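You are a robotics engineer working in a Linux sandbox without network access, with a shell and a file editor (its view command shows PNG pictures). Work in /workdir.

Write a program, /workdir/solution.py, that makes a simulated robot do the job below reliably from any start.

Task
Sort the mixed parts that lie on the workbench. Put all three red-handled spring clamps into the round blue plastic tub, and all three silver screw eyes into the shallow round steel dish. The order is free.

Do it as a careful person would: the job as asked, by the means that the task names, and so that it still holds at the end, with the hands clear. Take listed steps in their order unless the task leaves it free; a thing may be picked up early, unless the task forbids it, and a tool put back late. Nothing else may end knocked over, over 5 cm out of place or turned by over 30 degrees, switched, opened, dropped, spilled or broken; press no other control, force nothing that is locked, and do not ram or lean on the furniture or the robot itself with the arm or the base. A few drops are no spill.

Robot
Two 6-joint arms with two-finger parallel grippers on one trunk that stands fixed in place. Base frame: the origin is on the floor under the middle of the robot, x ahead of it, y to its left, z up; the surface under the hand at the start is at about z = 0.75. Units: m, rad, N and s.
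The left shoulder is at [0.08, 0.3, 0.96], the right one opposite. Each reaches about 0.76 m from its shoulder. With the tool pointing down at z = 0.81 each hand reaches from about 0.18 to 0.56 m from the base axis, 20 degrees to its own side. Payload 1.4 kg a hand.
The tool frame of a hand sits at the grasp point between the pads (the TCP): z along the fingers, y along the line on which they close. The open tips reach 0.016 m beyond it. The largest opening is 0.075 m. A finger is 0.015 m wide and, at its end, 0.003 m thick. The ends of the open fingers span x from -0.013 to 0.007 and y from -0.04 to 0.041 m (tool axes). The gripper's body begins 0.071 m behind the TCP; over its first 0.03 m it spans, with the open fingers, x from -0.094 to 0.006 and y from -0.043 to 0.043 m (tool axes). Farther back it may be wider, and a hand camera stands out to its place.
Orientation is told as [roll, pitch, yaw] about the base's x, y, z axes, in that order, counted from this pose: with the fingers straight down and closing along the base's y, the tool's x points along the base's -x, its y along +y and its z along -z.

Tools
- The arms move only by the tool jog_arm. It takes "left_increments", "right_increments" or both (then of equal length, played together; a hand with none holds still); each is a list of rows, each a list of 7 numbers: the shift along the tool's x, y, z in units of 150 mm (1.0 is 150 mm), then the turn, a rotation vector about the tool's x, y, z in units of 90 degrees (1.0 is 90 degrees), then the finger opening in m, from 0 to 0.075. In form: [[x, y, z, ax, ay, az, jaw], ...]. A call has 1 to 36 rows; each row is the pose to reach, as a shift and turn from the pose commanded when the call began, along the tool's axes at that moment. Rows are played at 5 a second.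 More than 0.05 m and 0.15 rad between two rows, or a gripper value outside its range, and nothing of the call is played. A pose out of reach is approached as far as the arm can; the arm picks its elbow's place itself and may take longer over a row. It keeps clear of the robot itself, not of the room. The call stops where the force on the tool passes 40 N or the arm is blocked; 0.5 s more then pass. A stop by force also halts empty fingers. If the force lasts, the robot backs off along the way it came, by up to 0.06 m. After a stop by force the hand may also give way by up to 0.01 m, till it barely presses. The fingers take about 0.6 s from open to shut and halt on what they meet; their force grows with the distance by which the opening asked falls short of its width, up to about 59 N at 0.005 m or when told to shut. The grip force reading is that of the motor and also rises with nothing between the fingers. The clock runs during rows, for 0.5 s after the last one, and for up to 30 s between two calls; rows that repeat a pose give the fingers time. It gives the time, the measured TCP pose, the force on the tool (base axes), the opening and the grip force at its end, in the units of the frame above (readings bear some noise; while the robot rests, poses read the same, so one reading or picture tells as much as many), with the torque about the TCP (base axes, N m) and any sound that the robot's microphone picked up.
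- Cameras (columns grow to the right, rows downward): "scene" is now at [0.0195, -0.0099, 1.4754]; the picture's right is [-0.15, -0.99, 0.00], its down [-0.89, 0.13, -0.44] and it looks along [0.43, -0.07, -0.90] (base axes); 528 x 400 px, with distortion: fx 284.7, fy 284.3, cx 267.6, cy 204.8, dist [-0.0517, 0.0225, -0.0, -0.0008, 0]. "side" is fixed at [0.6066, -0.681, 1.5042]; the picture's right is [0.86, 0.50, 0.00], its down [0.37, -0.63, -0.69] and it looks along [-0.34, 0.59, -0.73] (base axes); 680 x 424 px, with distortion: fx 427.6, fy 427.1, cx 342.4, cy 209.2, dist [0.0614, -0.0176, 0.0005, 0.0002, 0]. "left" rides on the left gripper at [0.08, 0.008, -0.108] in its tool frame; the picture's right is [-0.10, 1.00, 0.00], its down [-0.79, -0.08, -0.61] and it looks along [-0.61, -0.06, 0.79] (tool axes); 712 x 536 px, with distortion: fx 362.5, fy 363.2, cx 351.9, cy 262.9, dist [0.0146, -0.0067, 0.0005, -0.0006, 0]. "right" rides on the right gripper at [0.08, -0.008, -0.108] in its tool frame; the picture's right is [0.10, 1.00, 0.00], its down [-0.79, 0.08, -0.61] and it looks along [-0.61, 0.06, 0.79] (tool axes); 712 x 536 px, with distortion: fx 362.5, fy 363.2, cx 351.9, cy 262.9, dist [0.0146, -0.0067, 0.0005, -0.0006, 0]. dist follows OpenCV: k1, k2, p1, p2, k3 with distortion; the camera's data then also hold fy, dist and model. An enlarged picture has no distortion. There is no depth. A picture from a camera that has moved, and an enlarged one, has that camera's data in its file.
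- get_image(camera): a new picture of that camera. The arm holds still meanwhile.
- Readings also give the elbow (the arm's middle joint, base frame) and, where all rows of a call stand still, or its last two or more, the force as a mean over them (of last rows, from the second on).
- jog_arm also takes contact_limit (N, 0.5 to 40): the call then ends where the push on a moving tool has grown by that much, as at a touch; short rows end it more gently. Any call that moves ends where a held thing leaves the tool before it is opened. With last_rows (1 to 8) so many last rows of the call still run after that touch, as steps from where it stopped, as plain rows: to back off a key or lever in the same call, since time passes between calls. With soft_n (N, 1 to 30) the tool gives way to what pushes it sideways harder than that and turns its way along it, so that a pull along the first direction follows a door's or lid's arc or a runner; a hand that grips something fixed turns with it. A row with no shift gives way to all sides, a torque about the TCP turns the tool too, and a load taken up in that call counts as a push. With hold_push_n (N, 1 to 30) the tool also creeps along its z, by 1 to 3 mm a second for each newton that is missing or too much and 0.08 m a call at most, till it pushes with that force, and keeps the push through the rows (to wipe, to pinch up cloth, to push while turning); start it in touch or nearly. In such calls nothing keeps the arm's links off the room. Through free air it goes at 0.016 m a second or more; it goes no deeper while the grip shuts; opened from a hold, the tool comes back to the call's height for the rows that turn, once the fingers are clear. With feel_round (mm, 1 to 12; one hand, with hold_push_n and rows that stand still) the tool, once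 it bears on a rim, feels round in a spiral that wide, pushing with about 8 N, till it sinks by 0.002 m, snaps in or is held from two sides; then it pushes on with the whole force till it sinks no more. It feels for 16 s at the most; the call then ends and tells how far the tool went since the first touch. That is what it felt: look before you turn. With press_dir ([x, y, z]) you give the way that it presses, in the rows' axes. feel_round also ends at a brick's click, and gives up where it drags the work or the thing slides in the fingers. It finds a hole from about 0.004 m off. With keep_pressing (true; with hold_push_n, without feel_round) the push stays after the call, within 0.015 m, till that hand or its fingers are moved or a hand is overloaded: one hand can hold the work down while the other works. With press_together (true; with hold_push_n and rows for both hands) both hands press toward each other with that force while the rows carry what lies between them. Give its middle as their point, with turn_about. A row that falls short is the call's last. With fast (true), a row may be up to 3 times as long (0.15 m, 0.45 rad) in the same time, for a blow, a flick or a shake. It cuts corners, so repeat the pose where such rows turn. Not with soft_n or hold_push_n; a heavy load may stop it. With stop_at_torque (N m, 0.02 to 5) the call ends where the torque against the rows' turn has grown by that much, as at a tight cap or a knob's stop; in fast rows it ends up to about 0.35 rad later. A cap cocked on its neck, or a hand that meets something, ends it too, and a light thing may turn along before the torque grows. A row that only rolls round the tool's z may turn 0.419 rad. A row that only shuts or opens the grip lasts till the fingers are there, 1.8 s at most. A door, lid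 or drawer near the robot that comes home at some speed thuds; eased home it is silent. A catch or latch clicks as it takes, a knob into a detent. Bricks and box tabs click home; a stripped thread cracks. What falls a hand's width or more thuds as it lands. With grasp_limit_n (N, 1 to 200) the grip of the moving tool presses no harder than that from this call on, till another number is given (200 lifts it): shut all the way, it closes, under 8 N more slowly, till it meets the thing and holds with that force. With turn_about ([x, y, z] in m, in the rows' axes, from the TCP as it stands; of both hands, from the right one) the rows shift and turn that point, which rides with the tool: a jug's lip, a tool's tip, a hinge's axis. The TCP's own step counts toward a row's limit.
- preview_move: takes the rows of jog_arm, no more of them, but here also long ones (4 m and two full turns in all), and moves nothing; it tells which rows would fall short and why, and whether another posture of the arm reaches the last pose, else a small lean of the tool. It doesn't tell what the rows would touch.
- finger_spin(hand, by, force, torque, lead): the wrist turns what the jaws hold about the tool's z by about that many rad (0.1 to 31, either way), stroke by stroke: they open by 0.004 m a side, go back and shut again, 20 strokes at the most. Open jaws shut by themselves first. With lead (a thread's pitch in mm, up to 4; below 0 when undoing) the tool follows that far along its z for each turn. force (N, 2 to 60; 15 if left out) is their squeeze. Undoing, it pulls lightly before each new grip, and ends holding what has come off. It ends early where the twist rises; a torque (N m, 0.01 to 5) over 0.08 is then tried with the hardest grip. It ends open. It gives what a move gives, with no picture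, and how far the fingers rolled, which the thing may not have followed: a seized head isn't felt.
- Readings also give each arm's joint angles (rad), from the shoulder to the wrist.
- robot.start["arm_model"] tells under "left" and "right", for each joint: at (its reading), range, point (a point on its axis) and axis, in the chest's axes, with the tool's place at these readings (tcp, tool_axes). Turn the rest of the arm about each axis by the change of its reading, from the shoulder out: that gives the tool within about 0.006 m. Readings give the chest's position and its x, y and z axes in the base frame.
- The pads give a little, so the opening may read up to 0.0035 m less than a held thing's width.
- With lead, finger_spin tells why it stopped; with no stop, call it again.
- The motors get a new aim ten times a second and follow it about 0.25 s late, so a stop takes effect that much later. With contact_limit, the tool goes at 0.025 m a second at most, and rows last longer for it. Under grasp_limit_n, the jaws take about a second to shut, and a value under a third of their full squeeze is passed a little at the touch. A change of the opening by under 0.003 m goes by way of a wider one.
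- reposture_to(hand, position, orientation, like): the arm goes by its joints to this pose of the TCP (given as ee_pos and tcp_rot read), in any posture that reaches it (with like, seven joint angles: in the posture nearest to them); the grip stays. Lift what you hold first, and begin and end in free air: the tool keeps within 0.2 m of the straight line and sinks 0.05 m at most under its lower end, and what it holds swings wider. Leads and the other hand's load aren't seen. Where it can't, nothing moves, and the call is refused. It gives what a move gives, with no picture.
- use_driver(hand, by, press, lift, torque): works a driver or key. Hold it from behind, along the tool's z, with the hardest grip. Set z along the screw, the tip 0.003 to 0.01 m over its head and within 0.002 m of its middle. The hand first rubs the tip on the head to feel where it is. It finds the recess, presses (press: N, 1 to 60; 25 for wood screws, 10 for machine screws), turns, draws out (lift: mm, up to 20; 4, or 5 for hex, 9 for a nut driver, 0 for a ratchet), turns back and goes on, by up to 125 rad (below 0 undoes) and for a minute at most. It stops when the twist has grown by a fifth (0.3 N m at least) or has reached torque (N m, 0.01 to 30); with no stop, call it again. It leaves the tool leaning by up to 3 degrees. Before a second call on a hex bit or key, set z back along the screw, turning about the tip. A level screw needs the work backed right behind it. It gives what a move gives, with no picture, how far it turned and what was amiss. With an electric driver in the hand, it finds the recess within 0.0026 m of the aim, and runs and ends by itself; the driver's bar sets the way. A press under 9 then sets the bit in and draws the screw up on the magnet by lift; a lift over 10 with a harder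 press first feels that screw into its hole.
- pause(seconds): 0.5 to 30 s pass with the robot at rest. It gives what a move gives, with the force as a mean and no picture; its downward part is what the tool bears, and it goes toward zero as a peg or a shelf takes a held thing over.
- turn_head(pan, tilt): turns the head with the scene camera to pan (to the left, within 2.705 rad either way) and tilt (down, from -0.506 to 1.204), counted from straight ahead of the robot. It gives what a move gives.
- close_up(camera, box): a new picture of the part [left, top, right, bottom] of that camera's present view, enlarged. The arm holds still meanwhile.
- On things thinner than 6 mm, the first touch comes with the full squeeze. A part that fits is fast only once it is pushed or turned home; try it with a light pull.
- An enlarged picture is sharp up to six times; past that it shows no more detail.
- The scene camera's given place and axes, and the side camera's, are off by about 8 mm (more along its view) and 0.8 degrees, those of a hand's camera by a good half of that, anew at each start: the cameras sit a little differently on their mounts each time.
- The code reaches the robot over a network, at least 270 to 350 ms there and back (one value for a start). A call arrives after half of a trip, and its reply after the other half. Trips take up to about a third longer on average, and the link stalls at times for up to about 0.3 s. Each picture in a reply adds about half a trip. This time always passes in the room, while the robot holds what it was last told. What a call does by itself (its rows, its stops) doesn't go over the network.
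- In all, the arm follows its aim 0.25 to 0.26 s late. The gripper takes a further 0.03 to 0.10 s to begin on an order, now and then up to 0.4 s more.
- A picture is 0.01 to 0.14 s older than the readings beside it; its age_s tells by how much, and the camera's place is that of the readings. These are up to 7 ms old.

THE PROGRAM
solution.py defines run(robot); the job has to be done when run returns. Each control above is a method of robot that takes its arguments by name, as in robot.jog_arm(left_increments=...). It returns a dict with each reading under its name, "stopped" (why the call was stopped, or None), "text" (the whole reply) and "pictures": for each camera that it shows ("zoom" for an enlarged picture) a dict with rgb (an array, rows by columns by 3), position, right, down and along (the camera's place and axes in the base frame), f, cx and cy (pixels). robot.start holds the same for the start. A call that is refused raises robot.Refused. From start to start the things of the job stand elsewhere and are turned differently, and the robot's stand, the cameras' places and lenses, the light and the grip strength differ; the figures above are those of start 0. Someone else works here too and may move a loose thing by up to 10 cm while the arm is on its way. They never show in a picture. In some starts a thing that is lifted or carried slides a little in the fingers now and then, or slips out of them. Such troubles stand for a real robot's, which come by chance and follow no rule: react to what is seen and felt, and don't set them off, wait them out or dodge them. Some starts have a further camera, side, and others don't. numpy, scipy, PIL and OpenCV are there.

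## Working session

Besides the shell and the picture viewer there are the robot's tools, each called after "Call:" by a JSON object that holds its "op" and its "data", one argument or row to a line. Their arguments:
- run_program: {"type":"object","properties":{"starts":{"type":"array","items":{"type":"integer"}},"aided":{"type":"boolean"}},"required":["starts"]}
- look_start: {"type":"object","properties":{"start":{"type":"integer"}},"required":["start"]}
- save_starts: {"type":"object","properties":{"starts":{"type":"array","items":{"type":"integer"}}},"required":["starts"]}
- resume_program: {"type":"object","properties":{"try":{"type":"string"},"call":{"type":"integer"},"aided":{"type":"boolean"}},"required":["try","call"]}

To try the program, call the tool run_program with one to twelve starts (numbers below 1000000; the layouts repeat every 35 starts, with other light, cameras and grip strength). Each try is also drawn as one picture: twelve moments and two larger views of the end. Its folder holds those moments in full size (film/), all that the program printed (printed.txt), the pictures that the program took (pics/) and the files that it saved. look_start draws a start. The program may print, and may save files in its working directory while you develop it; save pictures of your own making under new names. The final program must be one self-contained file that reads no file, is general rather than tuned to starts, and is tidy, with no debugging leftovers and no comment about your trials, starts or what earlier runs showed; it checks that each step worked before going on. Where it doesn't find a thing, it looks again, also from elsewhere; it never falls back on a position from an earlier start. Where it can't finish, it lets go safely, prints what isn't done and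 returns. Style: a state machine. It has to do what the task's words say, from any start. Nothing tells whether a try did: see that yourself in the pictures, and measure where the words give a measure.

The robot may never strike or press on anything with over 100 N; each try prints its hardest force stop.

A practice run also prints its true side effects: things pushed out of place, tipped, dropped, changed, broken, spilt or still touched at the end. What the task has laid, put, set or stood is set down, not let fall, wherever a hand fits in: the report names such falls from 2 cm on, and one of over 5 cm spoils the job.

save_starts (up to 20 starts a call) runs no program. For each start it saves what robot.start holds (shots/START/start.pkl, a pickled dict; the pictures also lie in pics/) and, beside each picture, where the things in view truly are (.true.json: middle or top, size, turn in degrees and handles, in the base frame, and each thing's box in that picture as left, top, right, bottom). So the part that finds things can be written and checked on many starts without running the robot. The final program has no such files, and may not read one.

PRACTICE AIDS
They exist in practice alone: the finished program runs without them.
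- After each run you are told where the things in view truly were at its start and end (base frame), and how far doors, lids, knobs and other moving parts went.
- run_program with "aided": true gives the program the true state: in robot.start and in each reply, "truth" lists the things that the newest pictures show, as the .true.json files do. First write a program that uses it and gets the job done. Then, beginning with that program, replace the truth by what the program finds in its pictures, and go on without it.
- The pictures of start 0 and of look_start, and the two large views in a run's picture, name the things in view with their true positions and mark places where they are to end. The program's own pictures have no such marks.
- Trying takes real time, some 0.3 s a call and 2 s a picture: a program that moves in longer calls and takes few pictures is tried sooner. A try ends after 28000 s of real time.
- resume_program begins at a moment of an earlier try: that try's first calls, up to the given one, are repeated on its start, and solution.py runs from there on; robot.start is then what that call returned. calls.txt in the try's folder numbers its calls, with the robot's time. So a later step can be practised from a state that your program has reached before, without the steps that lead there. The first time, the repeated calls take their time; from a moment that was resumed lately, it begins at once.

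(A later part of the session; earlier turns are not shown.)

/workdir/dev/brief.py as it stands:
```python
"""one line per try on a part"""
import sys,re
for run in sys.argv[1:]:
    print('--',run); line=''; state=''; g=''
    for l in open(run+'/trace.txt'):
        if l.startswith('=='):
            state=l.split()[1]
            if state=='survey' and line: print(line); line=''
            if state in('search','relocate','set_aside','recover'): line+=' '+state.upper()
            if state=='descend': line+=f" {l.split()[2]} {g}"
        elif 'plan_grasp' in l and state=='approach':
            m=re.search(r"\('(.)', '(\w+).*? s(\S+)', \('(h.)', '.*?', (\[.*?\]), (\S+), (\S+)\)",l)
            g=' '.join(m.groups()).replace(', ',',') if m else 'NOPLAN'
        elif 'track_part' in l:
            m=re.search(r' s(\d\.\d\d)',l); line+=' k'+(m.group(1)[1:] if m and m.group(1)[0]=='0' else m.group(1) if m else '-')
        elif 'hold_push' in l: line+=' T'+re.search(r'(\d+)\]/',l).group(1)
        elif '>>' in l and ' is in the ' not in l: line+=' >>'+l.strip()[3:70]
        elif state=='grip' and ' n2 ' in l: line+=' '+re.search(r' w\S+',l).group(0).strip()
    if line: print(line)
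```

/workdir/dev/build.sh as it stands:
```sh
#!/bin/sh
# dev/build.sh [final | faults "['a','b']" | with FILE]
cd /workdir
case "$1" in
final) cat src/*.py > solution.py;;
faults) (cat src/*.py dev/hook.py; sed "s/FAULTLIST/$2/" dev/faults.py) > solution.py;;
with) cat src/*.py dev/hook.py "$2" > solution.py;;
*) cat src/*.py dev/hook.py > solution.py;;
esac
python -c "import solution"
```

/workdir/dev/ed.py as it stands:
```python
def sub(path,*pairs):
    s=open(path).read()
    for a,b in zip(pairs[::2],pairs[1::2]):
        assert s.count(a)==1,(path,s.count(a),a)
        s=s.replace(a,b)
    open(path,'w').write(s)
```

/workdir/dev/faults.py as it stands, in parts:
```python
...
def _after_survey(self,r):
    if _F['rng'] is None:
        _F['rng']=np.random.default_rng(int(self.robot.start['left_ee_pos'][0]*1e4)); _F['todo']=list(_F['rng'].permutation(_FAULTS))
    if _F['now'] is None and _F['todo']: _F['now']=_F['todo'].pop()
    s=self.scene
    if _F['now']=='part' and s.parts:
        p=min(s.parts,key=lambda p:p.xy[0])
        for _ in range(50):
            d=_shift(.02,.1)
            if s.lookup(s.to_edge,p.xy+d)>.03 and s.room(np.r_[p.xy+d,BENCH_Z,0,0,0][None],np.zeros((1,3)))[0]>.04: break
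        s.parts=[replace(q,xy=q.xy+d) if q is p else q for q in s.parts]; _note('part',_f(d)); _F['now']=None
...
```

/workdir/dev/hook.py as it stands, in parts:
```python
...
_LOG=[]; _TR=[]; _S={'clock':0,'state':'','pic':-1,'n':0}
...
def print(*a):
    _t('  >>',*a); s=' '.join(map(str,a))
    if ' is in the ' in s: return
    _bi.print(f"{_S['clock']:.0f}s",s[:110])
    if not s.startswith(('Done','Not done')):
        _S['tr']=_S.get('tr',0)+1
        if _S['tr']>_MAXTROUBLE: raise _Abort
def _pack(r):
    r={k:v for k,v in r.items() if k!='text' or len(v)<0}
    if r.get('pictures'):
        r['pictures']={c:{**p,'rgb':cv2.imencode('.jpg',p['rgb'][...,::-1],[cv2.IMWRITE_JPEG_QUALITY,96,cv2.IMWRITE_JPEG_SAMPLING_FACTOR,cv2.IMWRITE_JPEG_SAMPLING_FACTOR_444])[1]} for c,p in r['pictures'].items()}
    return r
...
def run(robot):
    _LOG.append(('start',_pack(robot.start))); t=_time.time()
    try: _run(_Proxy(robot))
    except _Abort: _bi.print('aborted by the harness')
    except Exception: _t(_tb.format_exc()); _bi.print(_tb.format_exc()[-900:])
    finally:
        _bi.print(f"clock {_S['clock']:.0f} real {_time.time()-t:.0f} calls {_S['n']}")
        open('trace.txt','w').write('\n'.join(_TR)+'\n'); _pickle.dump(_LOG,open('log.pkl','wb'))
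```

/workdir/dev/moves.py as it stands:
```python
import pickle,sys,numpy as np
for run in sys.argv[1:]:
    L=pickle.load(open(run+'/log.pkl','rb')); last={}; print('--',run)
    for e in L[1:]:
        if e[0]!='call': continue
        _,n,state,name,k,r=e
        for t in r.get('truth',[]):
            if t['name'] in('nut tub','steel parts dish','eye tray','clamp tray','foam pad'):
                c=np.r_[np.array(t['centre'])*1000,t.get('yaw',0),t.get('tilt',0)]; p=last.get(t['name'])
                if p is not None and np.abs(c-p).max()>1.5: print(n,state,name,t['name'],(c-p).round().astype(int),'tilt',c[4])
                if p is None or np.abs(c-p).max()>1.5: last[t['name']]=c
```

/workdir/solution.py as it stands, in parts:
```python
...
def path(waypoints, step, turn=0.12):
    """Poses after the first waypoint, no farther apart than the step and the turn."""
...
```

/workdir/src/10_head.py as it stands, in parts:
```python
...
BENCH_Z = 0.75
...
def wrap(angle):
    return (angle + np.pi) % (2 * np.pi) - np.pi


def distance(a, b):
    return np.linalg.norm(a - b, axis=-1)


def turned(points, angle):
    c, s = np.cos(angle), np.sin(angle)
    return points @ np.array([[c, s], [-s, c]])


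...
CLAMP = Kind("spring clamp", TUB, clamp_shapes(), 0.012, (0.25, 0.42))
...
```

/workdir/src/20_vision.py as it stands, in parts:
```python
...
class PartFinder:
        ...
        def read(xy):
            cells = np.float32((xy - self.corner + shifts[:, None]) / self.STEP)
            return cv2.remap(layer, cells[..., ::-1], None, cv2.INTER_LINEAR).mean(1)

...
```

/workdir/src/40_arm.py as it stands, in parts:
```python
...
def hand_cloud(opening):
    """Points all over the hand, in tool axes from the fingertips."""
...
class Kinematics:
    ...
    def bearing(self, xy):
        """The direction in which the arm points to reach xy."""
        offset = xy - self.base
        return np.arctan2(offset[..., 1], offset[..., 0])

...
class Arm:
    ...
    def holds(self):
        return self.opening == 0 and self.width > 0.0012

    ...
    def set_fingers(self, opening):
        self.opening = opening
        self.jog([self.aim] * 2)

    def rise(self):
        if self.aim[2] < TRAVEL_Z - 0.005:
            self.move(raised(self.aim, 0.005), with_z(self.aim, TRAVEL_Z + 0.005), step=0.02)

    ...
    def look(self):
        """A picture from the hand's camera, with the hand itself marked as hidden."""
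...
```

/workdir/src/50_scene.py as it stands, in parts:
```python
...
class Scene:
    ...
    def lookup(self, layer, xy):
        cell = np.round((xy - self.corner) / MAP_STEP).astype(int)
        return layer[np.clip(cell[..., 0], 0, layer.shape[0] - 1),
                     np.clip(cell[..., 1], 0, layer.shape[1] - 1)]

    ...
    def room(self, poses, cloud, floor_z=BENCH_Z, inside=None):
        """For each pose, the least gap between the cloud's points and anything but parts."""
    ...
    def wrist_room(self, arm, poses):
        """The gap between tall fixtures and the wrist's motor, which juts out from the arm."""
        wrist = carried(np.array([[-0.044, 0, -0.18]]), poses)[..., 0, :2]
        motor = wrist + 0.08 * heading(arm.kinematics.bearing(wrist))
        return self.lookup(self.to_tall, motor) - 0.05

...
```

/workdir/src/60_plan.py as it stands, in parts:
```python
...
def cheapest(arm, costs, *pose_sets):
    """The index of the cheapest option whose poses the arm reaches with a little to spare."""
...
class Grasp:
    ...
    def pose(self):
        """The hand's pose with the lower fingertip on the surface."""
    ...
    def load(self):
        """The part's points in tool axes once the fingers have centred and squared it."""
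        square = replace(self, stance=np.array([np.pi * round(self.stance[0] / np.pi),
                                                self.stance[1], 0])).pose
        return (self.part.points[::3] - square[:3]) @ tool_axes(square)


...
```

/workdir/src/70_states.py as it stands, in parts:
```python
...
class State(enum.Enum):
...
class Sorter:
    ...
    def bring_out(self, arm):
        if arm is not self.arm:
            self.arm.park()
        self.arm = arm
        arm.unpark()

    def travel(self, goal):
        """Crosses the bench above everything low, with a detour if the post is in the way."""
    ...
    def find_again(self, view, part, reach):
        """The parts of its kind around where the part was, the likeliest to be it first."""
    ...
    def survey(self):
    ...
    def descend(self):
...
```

```bash
cd /workdir; python dev/brief.py runs/015_start40 | cut -c1-220; python dev/moves.py runs/015_start40
```

```text
-- runs/015_start40
 >>FAULT part [25 -47] >>screw eye: it has been moved
 t=38 r w 1.08 h0 [0.0,0.1,0.0] 0.036 0.22) k.96 T751 k.95 w4.8 >>FAULT slip_grip [294 -93 822]/0.34 0.10 -0.00 w0.0 >>Trouble in GRIP: the held thing left the tool RECOVER >>screw eye: the try was broken off
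 t=77 l w 1.14 h0 [0.0,0.22,0.0] 0.036 0.1) k1.11 T752 k.97 w4.5 T778
 t=135 r clamp 0.61 h0 [2.89,0.22,0.0] 0.05 0.59) k.73 T750 k.64 w17.3 >>FAULT slip_carry_clamp [387 -307 875]/0.13 0.28 0.00 >>Trouble in CARRY: the held thing left the tool RECOVER >>spring clamp: the try was broken of
 >>FAULT late [-4 -12] t=177 l w 1.17 h0 [3.14,0.22,0.0] 0.036 0.15) k1.15 T754 k.95 T754 k.95 w4.7 T772
 t=251 r w 1.07 h0 [0.0,0.1,0.0] 0.036 0.88) k.96 T751 k.89 w4.7 >>FAULT slip_carry_eye [405 -18 875]/0.58 0.19 0.00 >>Trouble in CARRY: the held thing left the tool RECOVER >>screw eye: the try was broken off
 t=293 r clamp 0.74 h0 [0.0,-0.1,0.15] 0.05 1.27) k.76 T755 k.75 w31.9 T754 w16.9 >>FAULT tub [-16 52]
 t=353 r clamp 0.78 h0 [2.89,0.1,0.0] 0.04 1.45) k.75 T750 k.72 w17.1 >>FAULT aside SET_ASIDE T752
 t=410 r clamp 0.80 h0 [3.14,0.22,0.0] 0.05 0.15) k.87 T753 k.65 T753 k.65 w17.1
 t=471 r clamp 0.77 h0 [0.5,-0.3,0.0] 0.05 2.65) k.72 T752 k.59 w7.5 w49.6 >>spring clamp: the fingers didn't get a good hold
 t=511 r clamp 0.80 h0 [0.25,-0.3,0.0] 0.05 1.81) k.86 T752 k.84 w0.0 w50.5 >>spring clamp: the fingers didn't get a good hold
 t=550 r clamp 0.76 h0 [0.0,-0.3,0.0] 0.05 0.83) k.85 T752 k.83 w17.0
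 SEARCH SEARCH SEARCH SEARCH SEARCH SEARCH SEARCH >>Done: the spring clamps are in the tub >>Not done: 1 of the screw eyes didn't get into the dish
-- runs/015_start40
232 let_go jog_arm nut tub [2 1 0 0 0] tilt 0.0
253 grip jog_arm nut tub [17 26  0  4  0] tilt 0.0
272 grip jog_arm nut tub [26 28  0 10  0] tilt 0.0
301 let_go jog_arm nut tub [ 5 -7  1  5  1] tilt 1.0
```

```bash
cd /workdir; n=$(grep -n "^  253 " runs/015_start40/trace.txt | cut -d: -f1); sed -n "$((n-22)),$((n+1))p" runs/015_start40/trace.txt | cut -c1-170; cat dev/t8.py; rm -f dev/m2.png
```

```text
== approach t=458 right pose [130 -550 979]/-1.30 0.00 -0.00 aim [130 -550 980]/-1.30 0.00 0.00 herr -0.5
  242 465.6 rep r n0 [322 -300 938]/0.00 0.09 0.00 F [3 -2 1] w75.0   
  243 preview_move  log#352 {'every row is in reach': ''}
  244 471.2 jog r n22 [337 -338 873]/-2.14 -0.29 -0.00 F [0 0 0] w75.0   
  245 get_image right log#354 
     find_parts clamp[371 -312]y-2.62 s0.77 0.4s
     find_vessel ('tub', None) 0.0s
     find_vessel ('dish', None) 0.0s
     plan_grasp ('r', 'clamp[371 -312]y-2.62 s0.77', ('h0', '[374 -310 750]/-2.12 -0.30 0.00', [0.5, -0.3, 0.0], 0.05, 2.65)) 0.6s
== descend t=471 right pose [339 -339 874]/-2.14 -0.29 -0.00 aim [336 -338 875]/-2.14 -0.30 0.00 herr -0.5
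  246 474.5 jog r n1 [352 -344 873]/-2.12 -0.30 0.00 F [-4 1 -1] w49.9   
  247 get_image right log#359 
     find_vessel ('tub', None) 0.0s
     find_vessel ('dish', None) 0.0s
  248 478.1 jog r n11 [376 -311 783]/-2.12 -0.31 0.01 F [-1 -1 2] w49.9   
  249 get_image right log#363 
     track_part clamp[370 -312]y-2.60 s0.72 0.0s
  250 479.9 jog r n2 [372 -309 780]/-2.10 -0.30 -0.00 F [1 -2 -1] w49.9   
  251 484.4 jog r n18 [371 -309 752]/-2.11 -0.30 0.00 F [-3 -1 8] w49.9 {'hold_push_n': 4}  
  252 get_image right log#367 
     track_part clamp[371 -312]y-2.61 s0.59 0.0s
== grip t=484 right pose [373 -310 750]/-2.11 -0.30 -0.00 aim [369 -309 740]/-2.10 -0.29 -0.01 herr 1.9
  253 486.6 jog r n2 [373 -308 752]/-2.10 -0.31 -0.00 F [-2 -0 8] w7.5   
  254 488.5 jog r n2 [362 -302 754]/-2.10 -0.32 -0.06 F [-2 -1 4] w49.6   
exec(open('dev/replay.py').read())
run=sys.argv[1]; ns=list(map(int,sys.argv[2:])); ims=[]
L=pickle.load(open(run+'/log.pkl','rb'))
for i,e in enumerate(L):
    if e[0]=='call' and e[1] in ns:
        pic=list(unpack(e[5])['pictures'].values())[0]; im=pic['rgb'].copy(); c=Camera(pic)
        for f in L[i+1:i+3]:
            if f[0]=='find_parts':
                c.origin,c.axes=f[2],f[3]
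                for p,s in f[4]: dots(im,c,p[::2],(0,255,0),1); cv2.putText(im,f'{s:.2f}',tuple(c.pixels(p[0]).astype(int)+[15,0]),0,.6,(0,255,255),2)
                break
        ims.append(label(im[:400,56:656].copy(),str(e[1])))
cv2.imwrite('dev/m2.png',mont(ims,3,600)[...,::-1])
```

```bash
cd /workdir; sed -i "s/if f\[0\]=='find_parts':/if f[0] in('find_parts','track_part'):/; s/im\[:400,56:656\].copy()/im/; s/mont(ims,3,600)/mont(ims,3,500)/" dev/t8.py; python dev/t8.py runs/015_start40 245 252 271; python - <<'EOF'
import pickle
L=pickle.load(open('runs/015_start40/log.pkl','rb'))
for e in L:
    if e[0]=='call' and e[1] in(245,252,253,271): print(e[1],[(t['name'],[round(x,3) for x in t['centre']]) for t in e[5].get('truth',[]) if t['name'] in('nut tub','spring clamp')])
EOF
n=$(grep -n "^  272 " runs/015_start40/trace.txt | cut -d: -f1); sed -n "$((n-32)),$((n+1))p" runs/015_start40/trace.txt | cut -c1-170 | grep -E "find_|plan_gr|jog"
```

```text
245 [('spring clamp', [0.432, -0.247, 0.772]), ('nut tub', [0.42, -0.24, 0.792]), ('spring clamp', [0.421, -0.232, 0.76]), ('spring clamp', [0.368, -0.304, 0.756])]
252 [('spring clamp', [0.432, -0.247, 0.772]), ('nut tub', [0.42, -0.24, 0.792]), ('spring clamp', [0.421, -0.232, 0.76]), ('spring clamp', [0.368, -0.304, 0.756])]
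253 [('spring clamp', [0.439, -0.234, 0.772]), ('nut tub', [0.437, -0.214, 0.792]), ('spring clamp', [0.431, -0.216, 0.76]), ('spring clamp', [0.38, -0.284, 0.756])]
271 [('spring clamp', [0.439, -0.234, 0.772]), ('nut tub', [0.437, -0.214, 0.792]), ('spring clamp', [0.431, -0.216, 0.76]), ('spring clamp', [0.379, -0.283, 0.756])]
  256 496.0 jog r n21 [321 -301 943]/-0.01 0.10 -0.00 F [4 0 1] w49.8   
     find_vessel ('tub', '[426 -211 830]') 0.1s
     find_vessel ('dish', '[433 2 794]') 0.1s
     find_parts clamp[370 -284]y-2.10 s0.86 0.6s
     find_parts  1.3s
     plan_grasp ('r', 'clamp[370 -284]y-2.10 s0.86', ('h0', '[372 -282 750]/-1.85 -0.30 0.00', [0.25, -0.3, 0.0], 0.05, 1.8)) 0.7s
     plan_grasp ('l', 'clamp[370 -284]y-2.10 s0.86', None) 0.7s
  263 511.0 jog r n19 [361 -319 875]/-1.83 -0.30 -0.01 F [4 -1 -1] w75.0   
     find_parts clamp[387 -289]y-2.07 s0.80 0.4s
     find_vessel ('tub', '[437 -212 832]') 0.0s
     find_vessel ('dish', None) 0.0s
     plan_grasp ('r', 'clamp[387 -289]y-2.07 s0.80', ('h0', '[388 -287 750]/-1.82 -0.30 0.00', [0.25, -0.3, 0.0], 0.05, 1.81)) 0.6s
  265 513.8 jog r n1 [377 -325 878]/-1.83 -0.30 0.00 F [-4 1 0] w49.9   
     find_vessel ('tub', None) 0.0s
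     find_vessel ('dish', None) 0.0s
  267 517.5 jog r n11 [390 -289 785]/-1.82 -0.30 0.01 F [0 -1 1] w49.9   
  269 519.4 jog r n2 [386 -285 784]/-1.81 -0.30 -0.00 F [0 -1 0] w49.9   
  270 523.8 jog r n18 [386 -285 752]/-1.82 -0.31 -0.00 F [-2 -1 7] w49.7 {'hold_push_n': 4}  
  272 526.0 jog r n2 [389 -285 752]/-1.82 -0.31 0.01 F [-2 -1 6] w0.0   
  273 528.1 jog r n2 [392 -286 753]/-1.82 -0.31 0.02 F [-1 0 1] w50.5   
```

View /workdir/dev/m2.png

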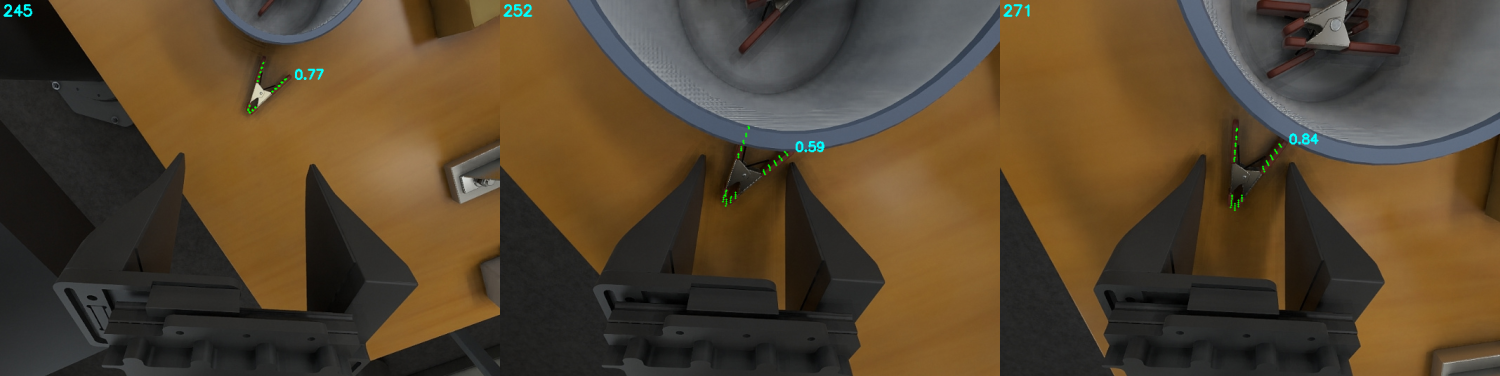

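```bash
cd /workdir; cat > dev/x_grip.py <<'EOF'

# ==== experiment: which stances squirt the clamp ====
_MAXTROUBLE=999
def _pivot(t):
    y=np.radians(t['yaw']); return np.array(t['centre'][:2])+turned(np.array([.0045,-.0078]),y),y
def _exp(robot):
    s=Sorter(robot); rng=np.random.default_rng(int(robot.start['left_ee_pos'][0]*1e4)); out=open('grips.txt','w')
    s.survey(); arm=s.arms[0]; s.bring_out(arm); sc=s.scene; fresh=False
    while _S['clock']<1100:
        try:
            if fresh: s.survey(); s.surveys=0; sc=s.scene; s.bring_out(arm); fresh=False
            clamps=[p for p in sc.parts if p.kind is CLAMP and p.score>.45 and p.shape is CLAMP.shapes[0] and p.z==BENCH_Z and sc.lookup(sc.to_edge,p.xy)>.045]
            if not clamps: break
            part=clamps[rng.integers(len(clamps))]
            for _ in range(60):
                hold=replace(part.shape.holds[0],xy=(rng.choice([-.003,-.009]),0))
                st=np.array([rng.choice([0,np.pi])+rng.choice([0,.25,-.25,.5,-.5]),rng.choice([-.3,-.1,.1,.34,.55]),0])
                g=Grasp(arm,part,hold,st,.05); P=np.array([g.pose,g.look])
                if min(sc.room(P,hand_cloud(.05)).min(),sc.wrist_room(arm,P).min())>.025 and cheapest(arm,np.zeros(1),P[:1],P[1:]) is not None and abs(g.pose[3]-arm.kinematics.bearing(part.xy))<1.9: break
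            else: continue
            arm.opening=.05; s.travel(g.look); seen=s.find_again(arm.look(),part,.075)
            if not seen: fresh=True; continue
            sc.parts=[seen[0] if p is part else p for p in sc.parts]; part=seen[0]
            s.grasp=replace(g,part=part); s.repeats=9; s.setbacks=[]
            if s.descend() is not State.GRIP: fresh=True; continue
            p=s.grasp.part; rel=turned(arm.pose[:2]-p.xy,-p.yaw)
            T0=[_pivot(t) for t in _LOG[_S['pic']][5]['truth'] if t['name']=='spring clamp']; t0=min(T0,key=lambda t:distance(t[0],p.xy))
            slow=rng.random()<.5
            if slow:
                rows=arm.rows([arm.aim]*8); key=next(iter(rows))
                for r,w in zip(rows[key],(.034,.030,.026,.022,.018,.014,.010,0)): r[6]=w
                arm.opening=0; arm.read(robot.jog_arm(**rows))
            else: arm.set_fingers(0)
            w=arm.width; view=arm.look(); T1=[_pivot(t) for t in _LOG[_S['pic']][5]['truth'] if t['name']=='spring clamp']
            t1=min(T1,key=lambda t:distance(t[0],t0[0])) if T1 else (t0[0]+1,0); d=turned(t1[0]-t0[0],-t0[1])
            out.write(f"{int(abs(st[0])>2)} {wrap(arm.pose[3]-p.yaw-np.pi*(abs(st[0])>2)):.2f} {st[1]:.2f} {int(slow)} {rel[0]*1000:.1f} {rel[1]*1000:.1f} {w*1000:.1f} {d[0]*1000:.1f} {d[1]*1000:.1f} {_S['n']}\n"); out.flush()
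            if w>.002:
                rows=arm.rows([arm.aim]*5); key=next(iter(rows))
                for r,x in zip(rows[key],(.018,.022,.026,.032,.05)): r[6]=x
                arm.opening=.05; arm.read(robot.jog_arm(**rows))
            else: arm.set_fingers(.05)
            arm.rise()
            if np.linalg.norm(d)>.025: fresh=True
        except Stopped as e: _bi.print('stopped',e); arm.rise(); fresh=True
_run=_exp
EOF
dev/build.sh with dev/x_grip.py
```

```text
(no output)
```

Call:
{"op": "run_program", "data": {
  "starts": [4,10,13,18],
  "aided": true
}}

```text
start 4: the program ran to its end; ended at 1117 s after 581 calls; force stops 1, the hardest at 40 N; side effects: none; picture: runs/016_start4/film.png
truly, at the start (base frame, m): spring clamp middle [0.338, -0.243, 0.756], turned -115.0 degrees; nut tub middle [0.511, -0.168, 0.792], turned 17.0 degrees; spring clamp middle [0.408, -0.351, 0.756], turned 45.0 degrees; spring clamp middle [0.49, -0.358, 0.756], turned -11.0 degrees; screw eye middle [0.533, 0.228, 0.753], turned 126.0 degrees; steel parts dish middle [0.467, 0.008, 0.771], turned 175.0 degrees; screw eye middle [0.395, 0.151, 0.753], turned -25.0 degrees; screw eye middle [0.31, 0.232, 0.753], turned -79.0 degrees; clamp lever middle [0.323, -0.237, 0.756], turned to -0.0 degrees (shut 0.0, open 27.0); clamp lever middle [0.419, -0.361, 0.756], turned to -0.0 degrees (shut 0.0, open 27.0); clamp lever middle [0.488, -0.373, 0.756], turned to -0.0 degrees (shut 0.0, open 27.0); clamp tray middle [0.612, 0.36, 0.766], turned -90.0 degrees
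truly, at the end (base frame, m): spring clamp middle [0.412, -0.15, 0.756], turned -34.0 degrees; nut tub middle [0.515, -0.167, 0.792], turned 17.0 degrees; spring clamp middle [0.457, -0.371, 0.756], turned -21.0 degrees; spring clamp middle [0.569, -0.329, 0.756], turned 6.0 degrees; screw eye middle [0.533, 0.228, 0.753], turned 126.0 degrees; steel parts dish middle [0.467, 0.008, 0.771], turned 175.0 degrees; screw eye middle [0.395, 0.151, 0.753], turned -25.0 degrees; screw eye middle [0.31, 0.232, 0.753], turned -79.0 degrees; clamp lever middle [0.404, -0.164, 0.756], turned to -0.0 degrees (shut 0.0, open 27.0); clamp lever middle [0.452, -0.386, 0.756], turned to -0.0 degrees (shut 0.0, open 27.0); clamp lever middle [0.572, -0.345, 0.756], turned to -0.0 degrees (shut 0.0, open 27.0); foam pad middle [0.785, -0.042, 0.77]
truly, parts that move: clamp lever turns from 0 (shut) to 27 (open) degrees: -0 at the start, -0 to -0 on the way, -0 at the end; clamp lever turns from 0 (shut) to 27 (open) degrees: -0 at the start, -0 to -0 on the way, -0 at the end; clamp lever turns from 0 (shut) to 27 (open) degrees: -0 at the start, -0 to -0 on the way, -0 at the end; capture button slides from 0 (shut) to 2 (open) mm: -0 at the start, -0 to -0 on the way, -0 at the end; clamp lever turns from 0 (shut) to 27 (open) degrees: -0 at the start, -0 to -0 on the way, -0 at the end; clamp lever turns from 0 (shut) to 27 (open) degrees: -0 at the start, -0 to -0 on the way, -0 at the end; clamp lever turns from 0 (shut) to 27 (open) degrees: -0 at the start, -0 to -0 on the way, -0 at the end; clamp lever turns from 0 (shut) to 27 (open) degrees: 27 at the start, 27 to 27 on the way, 27 at the end
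stopped stopped in row 2 (right hand): the force on the tool passed its limit at 40 N (the readings are from after the stop)
961s spring clamp: the fingertips didn't find the surface
clock 1117 real 2388 calls 581

start 10: the simulator could not run this start; take another

start 13: the simulator could not run this start; take another

start 18: the simulator could not run this start; take another
```

```bash
cd /workdir; ls -la runs/016_start*; echo "rev twist tilt slow relx rely w dx dy call"; sort -k1,1n -k3,3n runs/016_start4/grips.txt
```

```text
runs/016_start10:
total 104
drwxr-xr-x  4 agent agent  4096 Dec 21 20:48 .
drwxr-xr-x 53 agent agent  4096 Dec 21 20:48 ..
drwxr-xr-x  2 agent agent 12288 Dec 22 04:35 .link
-rw-r--r--  1 agent agent   431 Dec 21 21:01 grips.txt
drwxr-xr-x  2 agent agent  4096 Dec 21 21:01 pics
-rw-r--r--  1 agent agent     0 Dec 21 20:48 printed.txt
-rw-r--r--  1 agent agent 73919 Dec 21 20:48 solution.py

runs/016_start13:
total 128
drwxr-xr-x  4 agent agent  4096 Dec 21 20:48 .
drwxr-xr-x 53 agent agent  4096 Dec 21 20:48 ..
drwxr-xr-x  2 agent agent 20480 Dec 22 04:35 .link
-rw-r--r--  1 agent agent   888 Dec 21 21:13 grips.txt
drwxr-xr-x  2 agent agent 12288 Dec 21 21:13 pics
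-rw-r--r--  1 agent agent    40 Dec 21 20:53 printed.txt
-rw-r--r--  1 agent agent 73919 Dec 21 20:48 solution.py

runs/016_start18:
total 116
drwxr-xr-x  4 agent agent  4096 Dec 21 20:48 .
drwxr-xr-x 53 agent agent  4096 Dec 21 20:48 ..
drwxr-xr-x  2 agent agent 16384 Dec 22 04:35 .link
-rw-r--r--  1 agent agent   636 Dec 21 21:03 grips.txt
drwxr-xr-x  2 agent agent 12288 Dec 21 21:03 pics
-rw-r--r--  1 agent agent     0 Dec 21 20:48 printed.txt
-rw-r--r--  1 agent agent 73919 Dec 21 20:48 solution.py

runs/016_start4:
total 24748
drwxr-xr-x  4 agent agent     4096 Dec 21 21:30 .
drwxr-xr-x 53 agent agent     4096 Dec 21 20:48 ..
-rw-r--r--  1 agent agent    11979 Jan  1  1970 calls.txt
drwxr-xr-x  2 agent agent     4096 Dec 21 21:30 film
-rw-r--r--  1 agent agent  1372185 Jan  1  1970 film.png
-rw-r--r--  1 agent agent     1371 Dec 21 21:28 grips.txt
-rw-r--r--  1 agent agent 23761657 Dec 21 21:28 log.pkl
drwxr-xr-x  2 agent agent    20480 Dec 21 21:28 pics
-rw-r--r--  1 agent agent      214 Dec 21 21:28 printed.txt
-rw-r--r--  1 agent agent    73919 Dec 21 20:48 solution.py
-rw-r--r--  1 agent agent    64393 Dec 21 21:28 trace.txt
rev twist tilt slow relx rely w dx dy call
0 0.50 -0.30 0 -8.6 0.9 0.0 -69.5 -22.3 136
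0 -0.50 0.10 1 -4.1 -0.6 17.3 -7.0 -4.2 123
0 -0.00 0.34 0 -1.0 0.8 17.8 2.8 1.3 176
0 -0.00 0.34 0 -4.8 0.5 17.4 1.6 1.2 491
0 -0.25 0.34 1 -8.1 0.7 17.7 3.7 0.9 295
0 -0.26 0.34 0 -2.8 -0.4 17.1 -0.1 1.2 389
0 0.00 0.34 0 -7.8 2.8 17.7 3.6 0.7 210
0 0.00 0.34 1 -8.2 -0.8 17.8 3.5 3.0 342
0 0.25 0.34 0 -8.3 -1.1 17.8 1.5 6.7 553
0 0.26 0.34 0 -4.2 2.6 17.3 -0.9 1.4 193
0 0.51 0.34 0 -3.1 2.0 17.5 -0.8 5.8 423
0 0.52 0.34 1 -2.1 2.4 17.1 -0.2 0.1 227
0 -0.24 0.55 0 -7.9 0.9 18.3 8.5 -5.7 63
0 -0.24 0.55 0 -9.2 0.2 18.6 10.2 1.5 440
0 -0.24 0.55 0 -9.8 0.3 18.3 8.8 0.3 359
0 -0.24 0.55 1 1.2 2.0 18.1 9.7 1.9 278
0 -0.28 0.55 1 -0.0 1.3 18.1 4.6 -1.8 244
0 -0.44 0.55 0 -7.9 1.6 18.3 14.4 -4.5 261
0 -0.50 0.55 1 -6.8 0.3 2.4 2.8 -16.2 46
0 -0.51 0.55 0 -5.2 -0.3 2.3 2.5 -4.9 474
0 -0.51 0.55 1 -4.4 0.3 18.3 13.5 -4.0 457
0 -0.51 0.55 1 -5.1 -1.8 18.6 11.9 -7.1 312
0 0.01 0.55 1 -0.8 2.9 18.0 6.9 6.1 159
0 0.26 0.55 0 -8.6 0.8 18.2 6.0 8.5 406
0 0.30 0.55 0 0.3 5.3 18.2 1.9 10.3 523
0 0.50 0.55 1 -4.3 3.4 18.5 7.7 12.8 80
0 0.52 0.55 0 -4.7 4.0 18.0 14.0 17.1 110
1 0.25 -0.30 1 -3.5 3.4 17.9 4.7 11.6 566
1 0.48 -0.30 0 -3.8 1.7 17.6 -4.7 12.7 579
1 -0.26 0.10 0 -0.3 1.7 17.1 1.7 9.0 536
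1 0.48 0.10 1 -9.9 2.9 17.3 -7.5 13.0 372
1 -0.49 0.34 0 -5.5 2.8 17.2 -0.4 -0.1 93
1 0.49 0.34 0 -3.8 0.9 19.1 -4.7 4.9 325
```

```bash
cd /workdir; cat > /tmp/e7.py <<'EOF'
import sys; sys.path.insert(0,'dev')
from ed import sub
sub('dev/hook.py',"    _LOG.append(('start',_pack(robot.start))); t=_time.time()\n","""    _LOG.append(('start',_pack(robot.start))); t=_time.time()
    import threading,os,ctypes
    me=threading.get_ident()
    dog=threading.Timer(2000,lambda:ctypes.pythonapi.PyThreadState_SetAsyncExc(ctypes.c_ulong(me),ctypes.py_object(_Abort))); dog.daemon=True; dog.start()
""","    finally:\n","    finally:\n        dog.cancel()\n")
EOF
python /tmp/e7.py; dev/build.sh final
ps aux --sort=-%cpu | head -4 | cut -c1-150; echo "rev twist tilt slow relx rely w dx dy call"; cat runs/016_start{10,13,18}/grips.txt | sort -k1,1n -k3,3n; cat runs/016_start13/printed.txt; grep -B9 -A1 "passed its limit" runs/016_start4/trace.txt | cut -c1-150 | head -24
```

```text
USER       PID %CPU %MEM    VSZ   RSS TTY      STAT START   TIME COMMAND
root         1  0.3  0.3  67804 13016 ?        S<Ll Dec21   2:38 /process_api --firecracker-init --addr 0.0.0.0:2024 --max-ws-buffer-size 32768 --bloc
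root        41  0.0  0.0      0     0 ?        SN   Dec21   0:12 [khugepaged]
rev twist tilt slow relx rely w dx dy call
0 0.25 -0.30 0 -7.7 -1.7 17.4 3.5 -4.5 21
0 -0.50 -0.10 1 -2.0 -1.7 17.3 -3.2 -8.8 205
0 0.51 -0.10 1 -5.7 0.3 17.1 -1.0 0.2 162
0 -0.50 0.10 1 -8.5 -3.7 17.4 -5.8 -13.0 51
0 -0.49 0.34 1 -5.2 -0.8 17.6 3.3 -4.5 120
0 -0.50 0.34 0 -2.8 -2.1 17.0 0.5 -4.5 38
0 -0.50 0.34 1 -7.2 -2.9 17.7 7.1 -8.9 55
0 -0.50 0.34 1 -8.5 -1.4 18.1 5.4 -13.1 194
0 0.25 0.34 1 -0.3 -2.5 17.4 6.4 -3.2 222
0 0.43 0.34 0 -1.1 0.0 17.1 2.2 -0.1 177
0 0.44 0.34 0 -0.9 -0.6 17.6 -3.0 -1.3 72
0 0.48 0.34 1 -8.0 -0.3 18.3 15.7 9.3 160
0 0.51 0.34 0 -8.4 -0.2 18.5 11.6 -1.4 119
0 -0.01 0.55 1 0.7 -0.8 17.3 2.7 3.1 228
0 -0.25 0.55 1 -4.3 -3.3 18.0 2.7 -5.3 313
0 -0.26 0.55 1 -5.0 -2.0 29.2 6.2 -4.4 34
0 -0.27 0.55 1 -6.1 -1.1 18.2 4.7 -5.2 136
0 -0.46 0.55 0 -9.2 -2.6 18.3 11.4 9.7 381
0 -0.47 0.55 0 -7.6 -2.0 18.5 12.7 -0.9 364
0 -0.49 0.55 0 -9.7 -1.5 18.1 9.6 -8.5 211
0 0.00 0.55 0 -8.6 -2.5 18.2 4.4 -2.9 296
0 0.01 0.55 1 -2.0 -2.5 18.2 7.0 -2.4 85
0 0.24 0.55 0 -1.1 0.1 18.4 11.4 1.7 192
0 0.25 0.55 0 1.5 -1.0 17.6 0.1 2.7 258
0 0.35 0.55 0 -4.7 -0.4 18.4 4.9 5.4 279
0 0.38 0.55 1 -1.1 5.2 17.3 2.0 5.4 347
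0 0.48 0.55 0 -5.0 -3.3 2.3 0.6 -0.6 243
0 0.49 0.55 1 -9.4 -0.8 2.3 -2.0 4.8 102
0 0.50 0.55 1 -7.5 -0.2 32.9 11.8 1.6 330
1 -0.48 -0.30 0 -2.6 -3.0 17.8 9.5 -3.4 241
1 0.48 -0.10 0 -2.8 -0.1 17.1 -3.0 6.1 149
1 -0.52 0.10 1 -2.2 -1.5 17.4 -1.2 -4.8 175
1 -0.24 0.34 0 -4.2 -0.1 17.8 -4.0 -9.3 110
1 -0.24 0.34 1 -13.6 0.2 17.7 -1.4 -2.6 21
1 -0.25 0.34 1 -4.7 -1.5 18.1 -2.9 -2.6 93
1 -0.50 0.34 1 -4.0 -3.5 19.1 -6.8 -5.1 76
1 0.26 0.34 1 -3.1 -4.1 18.9 -5.1 -3.3 59
1 -0.00 0.55 0 -9.7 0.3 18.1 -4.0 -7.0 68
1 -0.00 0.55 1 -3.3 -0.4 10.7 -11.6 -1.8 127
1 -0.50 0.55 1 -9.7 -2.5 11.1 -20.8 -5.2 174
1 0.01 0.55 0 -2.6 0.5 16.6 -2.2 -0.4 161
1 0.01 0.55 1 -3.5 -0.5 16.1 -2.3 -4.5 144
1 0.18 0.55 1 -6.8 5.8 0.0 -41.9 -8.0 137
1 0.25 0.55 1 -2.3 2.0 9.9 -10.6 -2.3 42
1 0.26 0.55 0 -10.2 0.2 11.8 -17.7 -3.8 25
1 0.51 0.55 1 -7.8 1.1 14.1 -42.2 -12.0 101
stopped the hand fell short of its goal
  17 31.8 jog r n2 [492 -365 781]/0.22 0.55 0.00 F [1 -1 -1] w50.2   
  18 36.2 jog r n18 [494 -365 757]/0.22 0.56 -0.00 F [-3 -1 7] w50.2 {'hold_push_n': 4}  
  19 get_image right log#27 
     track_part clamp[479 -372]y-0.26 s0.37 0.0s
  20 39.1 jog r n7 [495 -365 790]/0.21 0.57 -0.01 F [0 -1 3] w50.2   
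  21 41.3 jog r n7 [467 -367 779]/0.23 0.52 0.00 F [2 -1 -2] w50.2   
  22 45.3 jog r n15 [470 -368 757]/0.24 0.54 -0.00 F [-2 0 6] w50.2 {'hold_push_n': 4}  
  23 get_image right log#32 
     track_part clamp[477 -375]y-0.29 s0.38 0.0s
  24 47.5 jog r n2 [473 -366 758]/0.25 0.56 0.00 F [-1 1 -0] w0.1  stopped in row 2 (right hand): the force on the tool passed its limit  {'heard': 't
  25 50.0 jog r n8 [471 -365 877]/0.25 0.54 0.01 F [-1 -0 -3] w0.1   {'stops so far': '1, the hardest at 40 N'}
```

```bash
cd /workdir; grep -E "^== approach|plan_grasp|find_parts|has been moved" runs/015_start35/trace.txt | awk '/== approach/{a=1; print prev; next} a&&/find_parts/{print; a=0} /moved/{print} /plan_grasp \(.r/{prev=$0}' | cut -c1-100 | head -16; python dev/brief.py runs/015_start35 | cut -c1-200 | grep -B1 -A1 "good hold"
```

```text
     plan_grasp ('r', 'clamp[290 -285]y2.67 s0.65', ('h0', '[293 -286 750]/-0.47 0.10 0.00', [3.14, 
     find_parts clamp[339 -312]y1.76 s0.80 clamp[275 -251]y2.65 s0.71 0.9s
  >> spring clamp: it has been moved
     plan_grasp ('r', 'w eye[294 184]y-1.30 s1.13', ('h0', '[297 171 750]/1.85 0.34 0.00', [3.14, 0.
     find_parts w eye[292 188]y-1.33 s1.04 0.2s
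     plan_grasp ('r', 'w eye[328 -75]y1.42 s1.15', ('h0', '[330 -61 750]/1.42 0.34 0.00', [0.0, 0.34
     find_parts w eye[312 -55]y1.41 s1.13 0.3s
     plan_grasp ('r', 'w eye[358 -9]y-2.21 s1.03', ('h0', '[350 -20 750]/0.94 0.34 0.00', [3.14, 0.3
     find_parts w eye[347 5]y-2.24 s1.07 w eye[314 -45]y1.38 s1.02 2.1s
     plan_grasp ('r', 'clamp[362 -349]y1.79 s0.69', ('h0', '[362 -352 750]/-1.35 0.10 0.00', [3.14, 
     find_parts clamp[343 -308]y1.77 s0.93 clamp[431 -391]y2.85 s0.73 0.5s
  >> spring clamp: it has been moved
     plan_grasp ('r', 'w eye[437 254]y0.84 s1.17', ('h4', '[430 227 753]/0.34 0.58 0.30', [-0.5, 0.5
     find_parts w eye[429 281]y0.83 s1.16 0.2s
     plan_grasp ('r', 'clamp[458 -438]y2.86 s0.58', ('h0', '[461 -439 750]/-0.28 0.34 0.00', [3.14, 
     find_parts clamp[433 -387]y2.84 s0.75 0.3s
 t=94 l w 1.13 h0 [3.14,0.1,0.0] 0.036 0.15) k1.09 T753 k1.00 w4.7 >>FAULT slip_grip [316 -29 840]/-1.73 0.10 -0.00 w0.1 >>Trouble in GRIP: the held thing left the tool RECOVER >>screw eye: the try wa
 t=129 r w 1.07 h0 [3.14,0.34,0.0] 0.036 0.61) k1.08 T748 k.81 T748 k.88 w10.6 w36.3 >>screw eye: the fingers didn't get a good hold
 >>spring clamp: it has been moved
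--
 t=544 r clamp 0.71 h0 [3.14,0.22,0.0] 0.05 0.31) k.72 T749 k.62 T749 k.60 w16.9
 t=605 r clampU 0.43 h0 [-0.25,-0.1,0.0] 0.05 1.11) k.26 T752 k.34 w0.0 w50.4 >>spring clamp: the fingers didn't get a good hold
 t=642 r clampU 0.35 h0 [-0.5,-0.3,0.0] 0.05 2.32) k- T753 k- w0.3 w50.5 >>spring clamp: the fingers didn't get a good hold
 >>spring clamp: there is no room to take it
```

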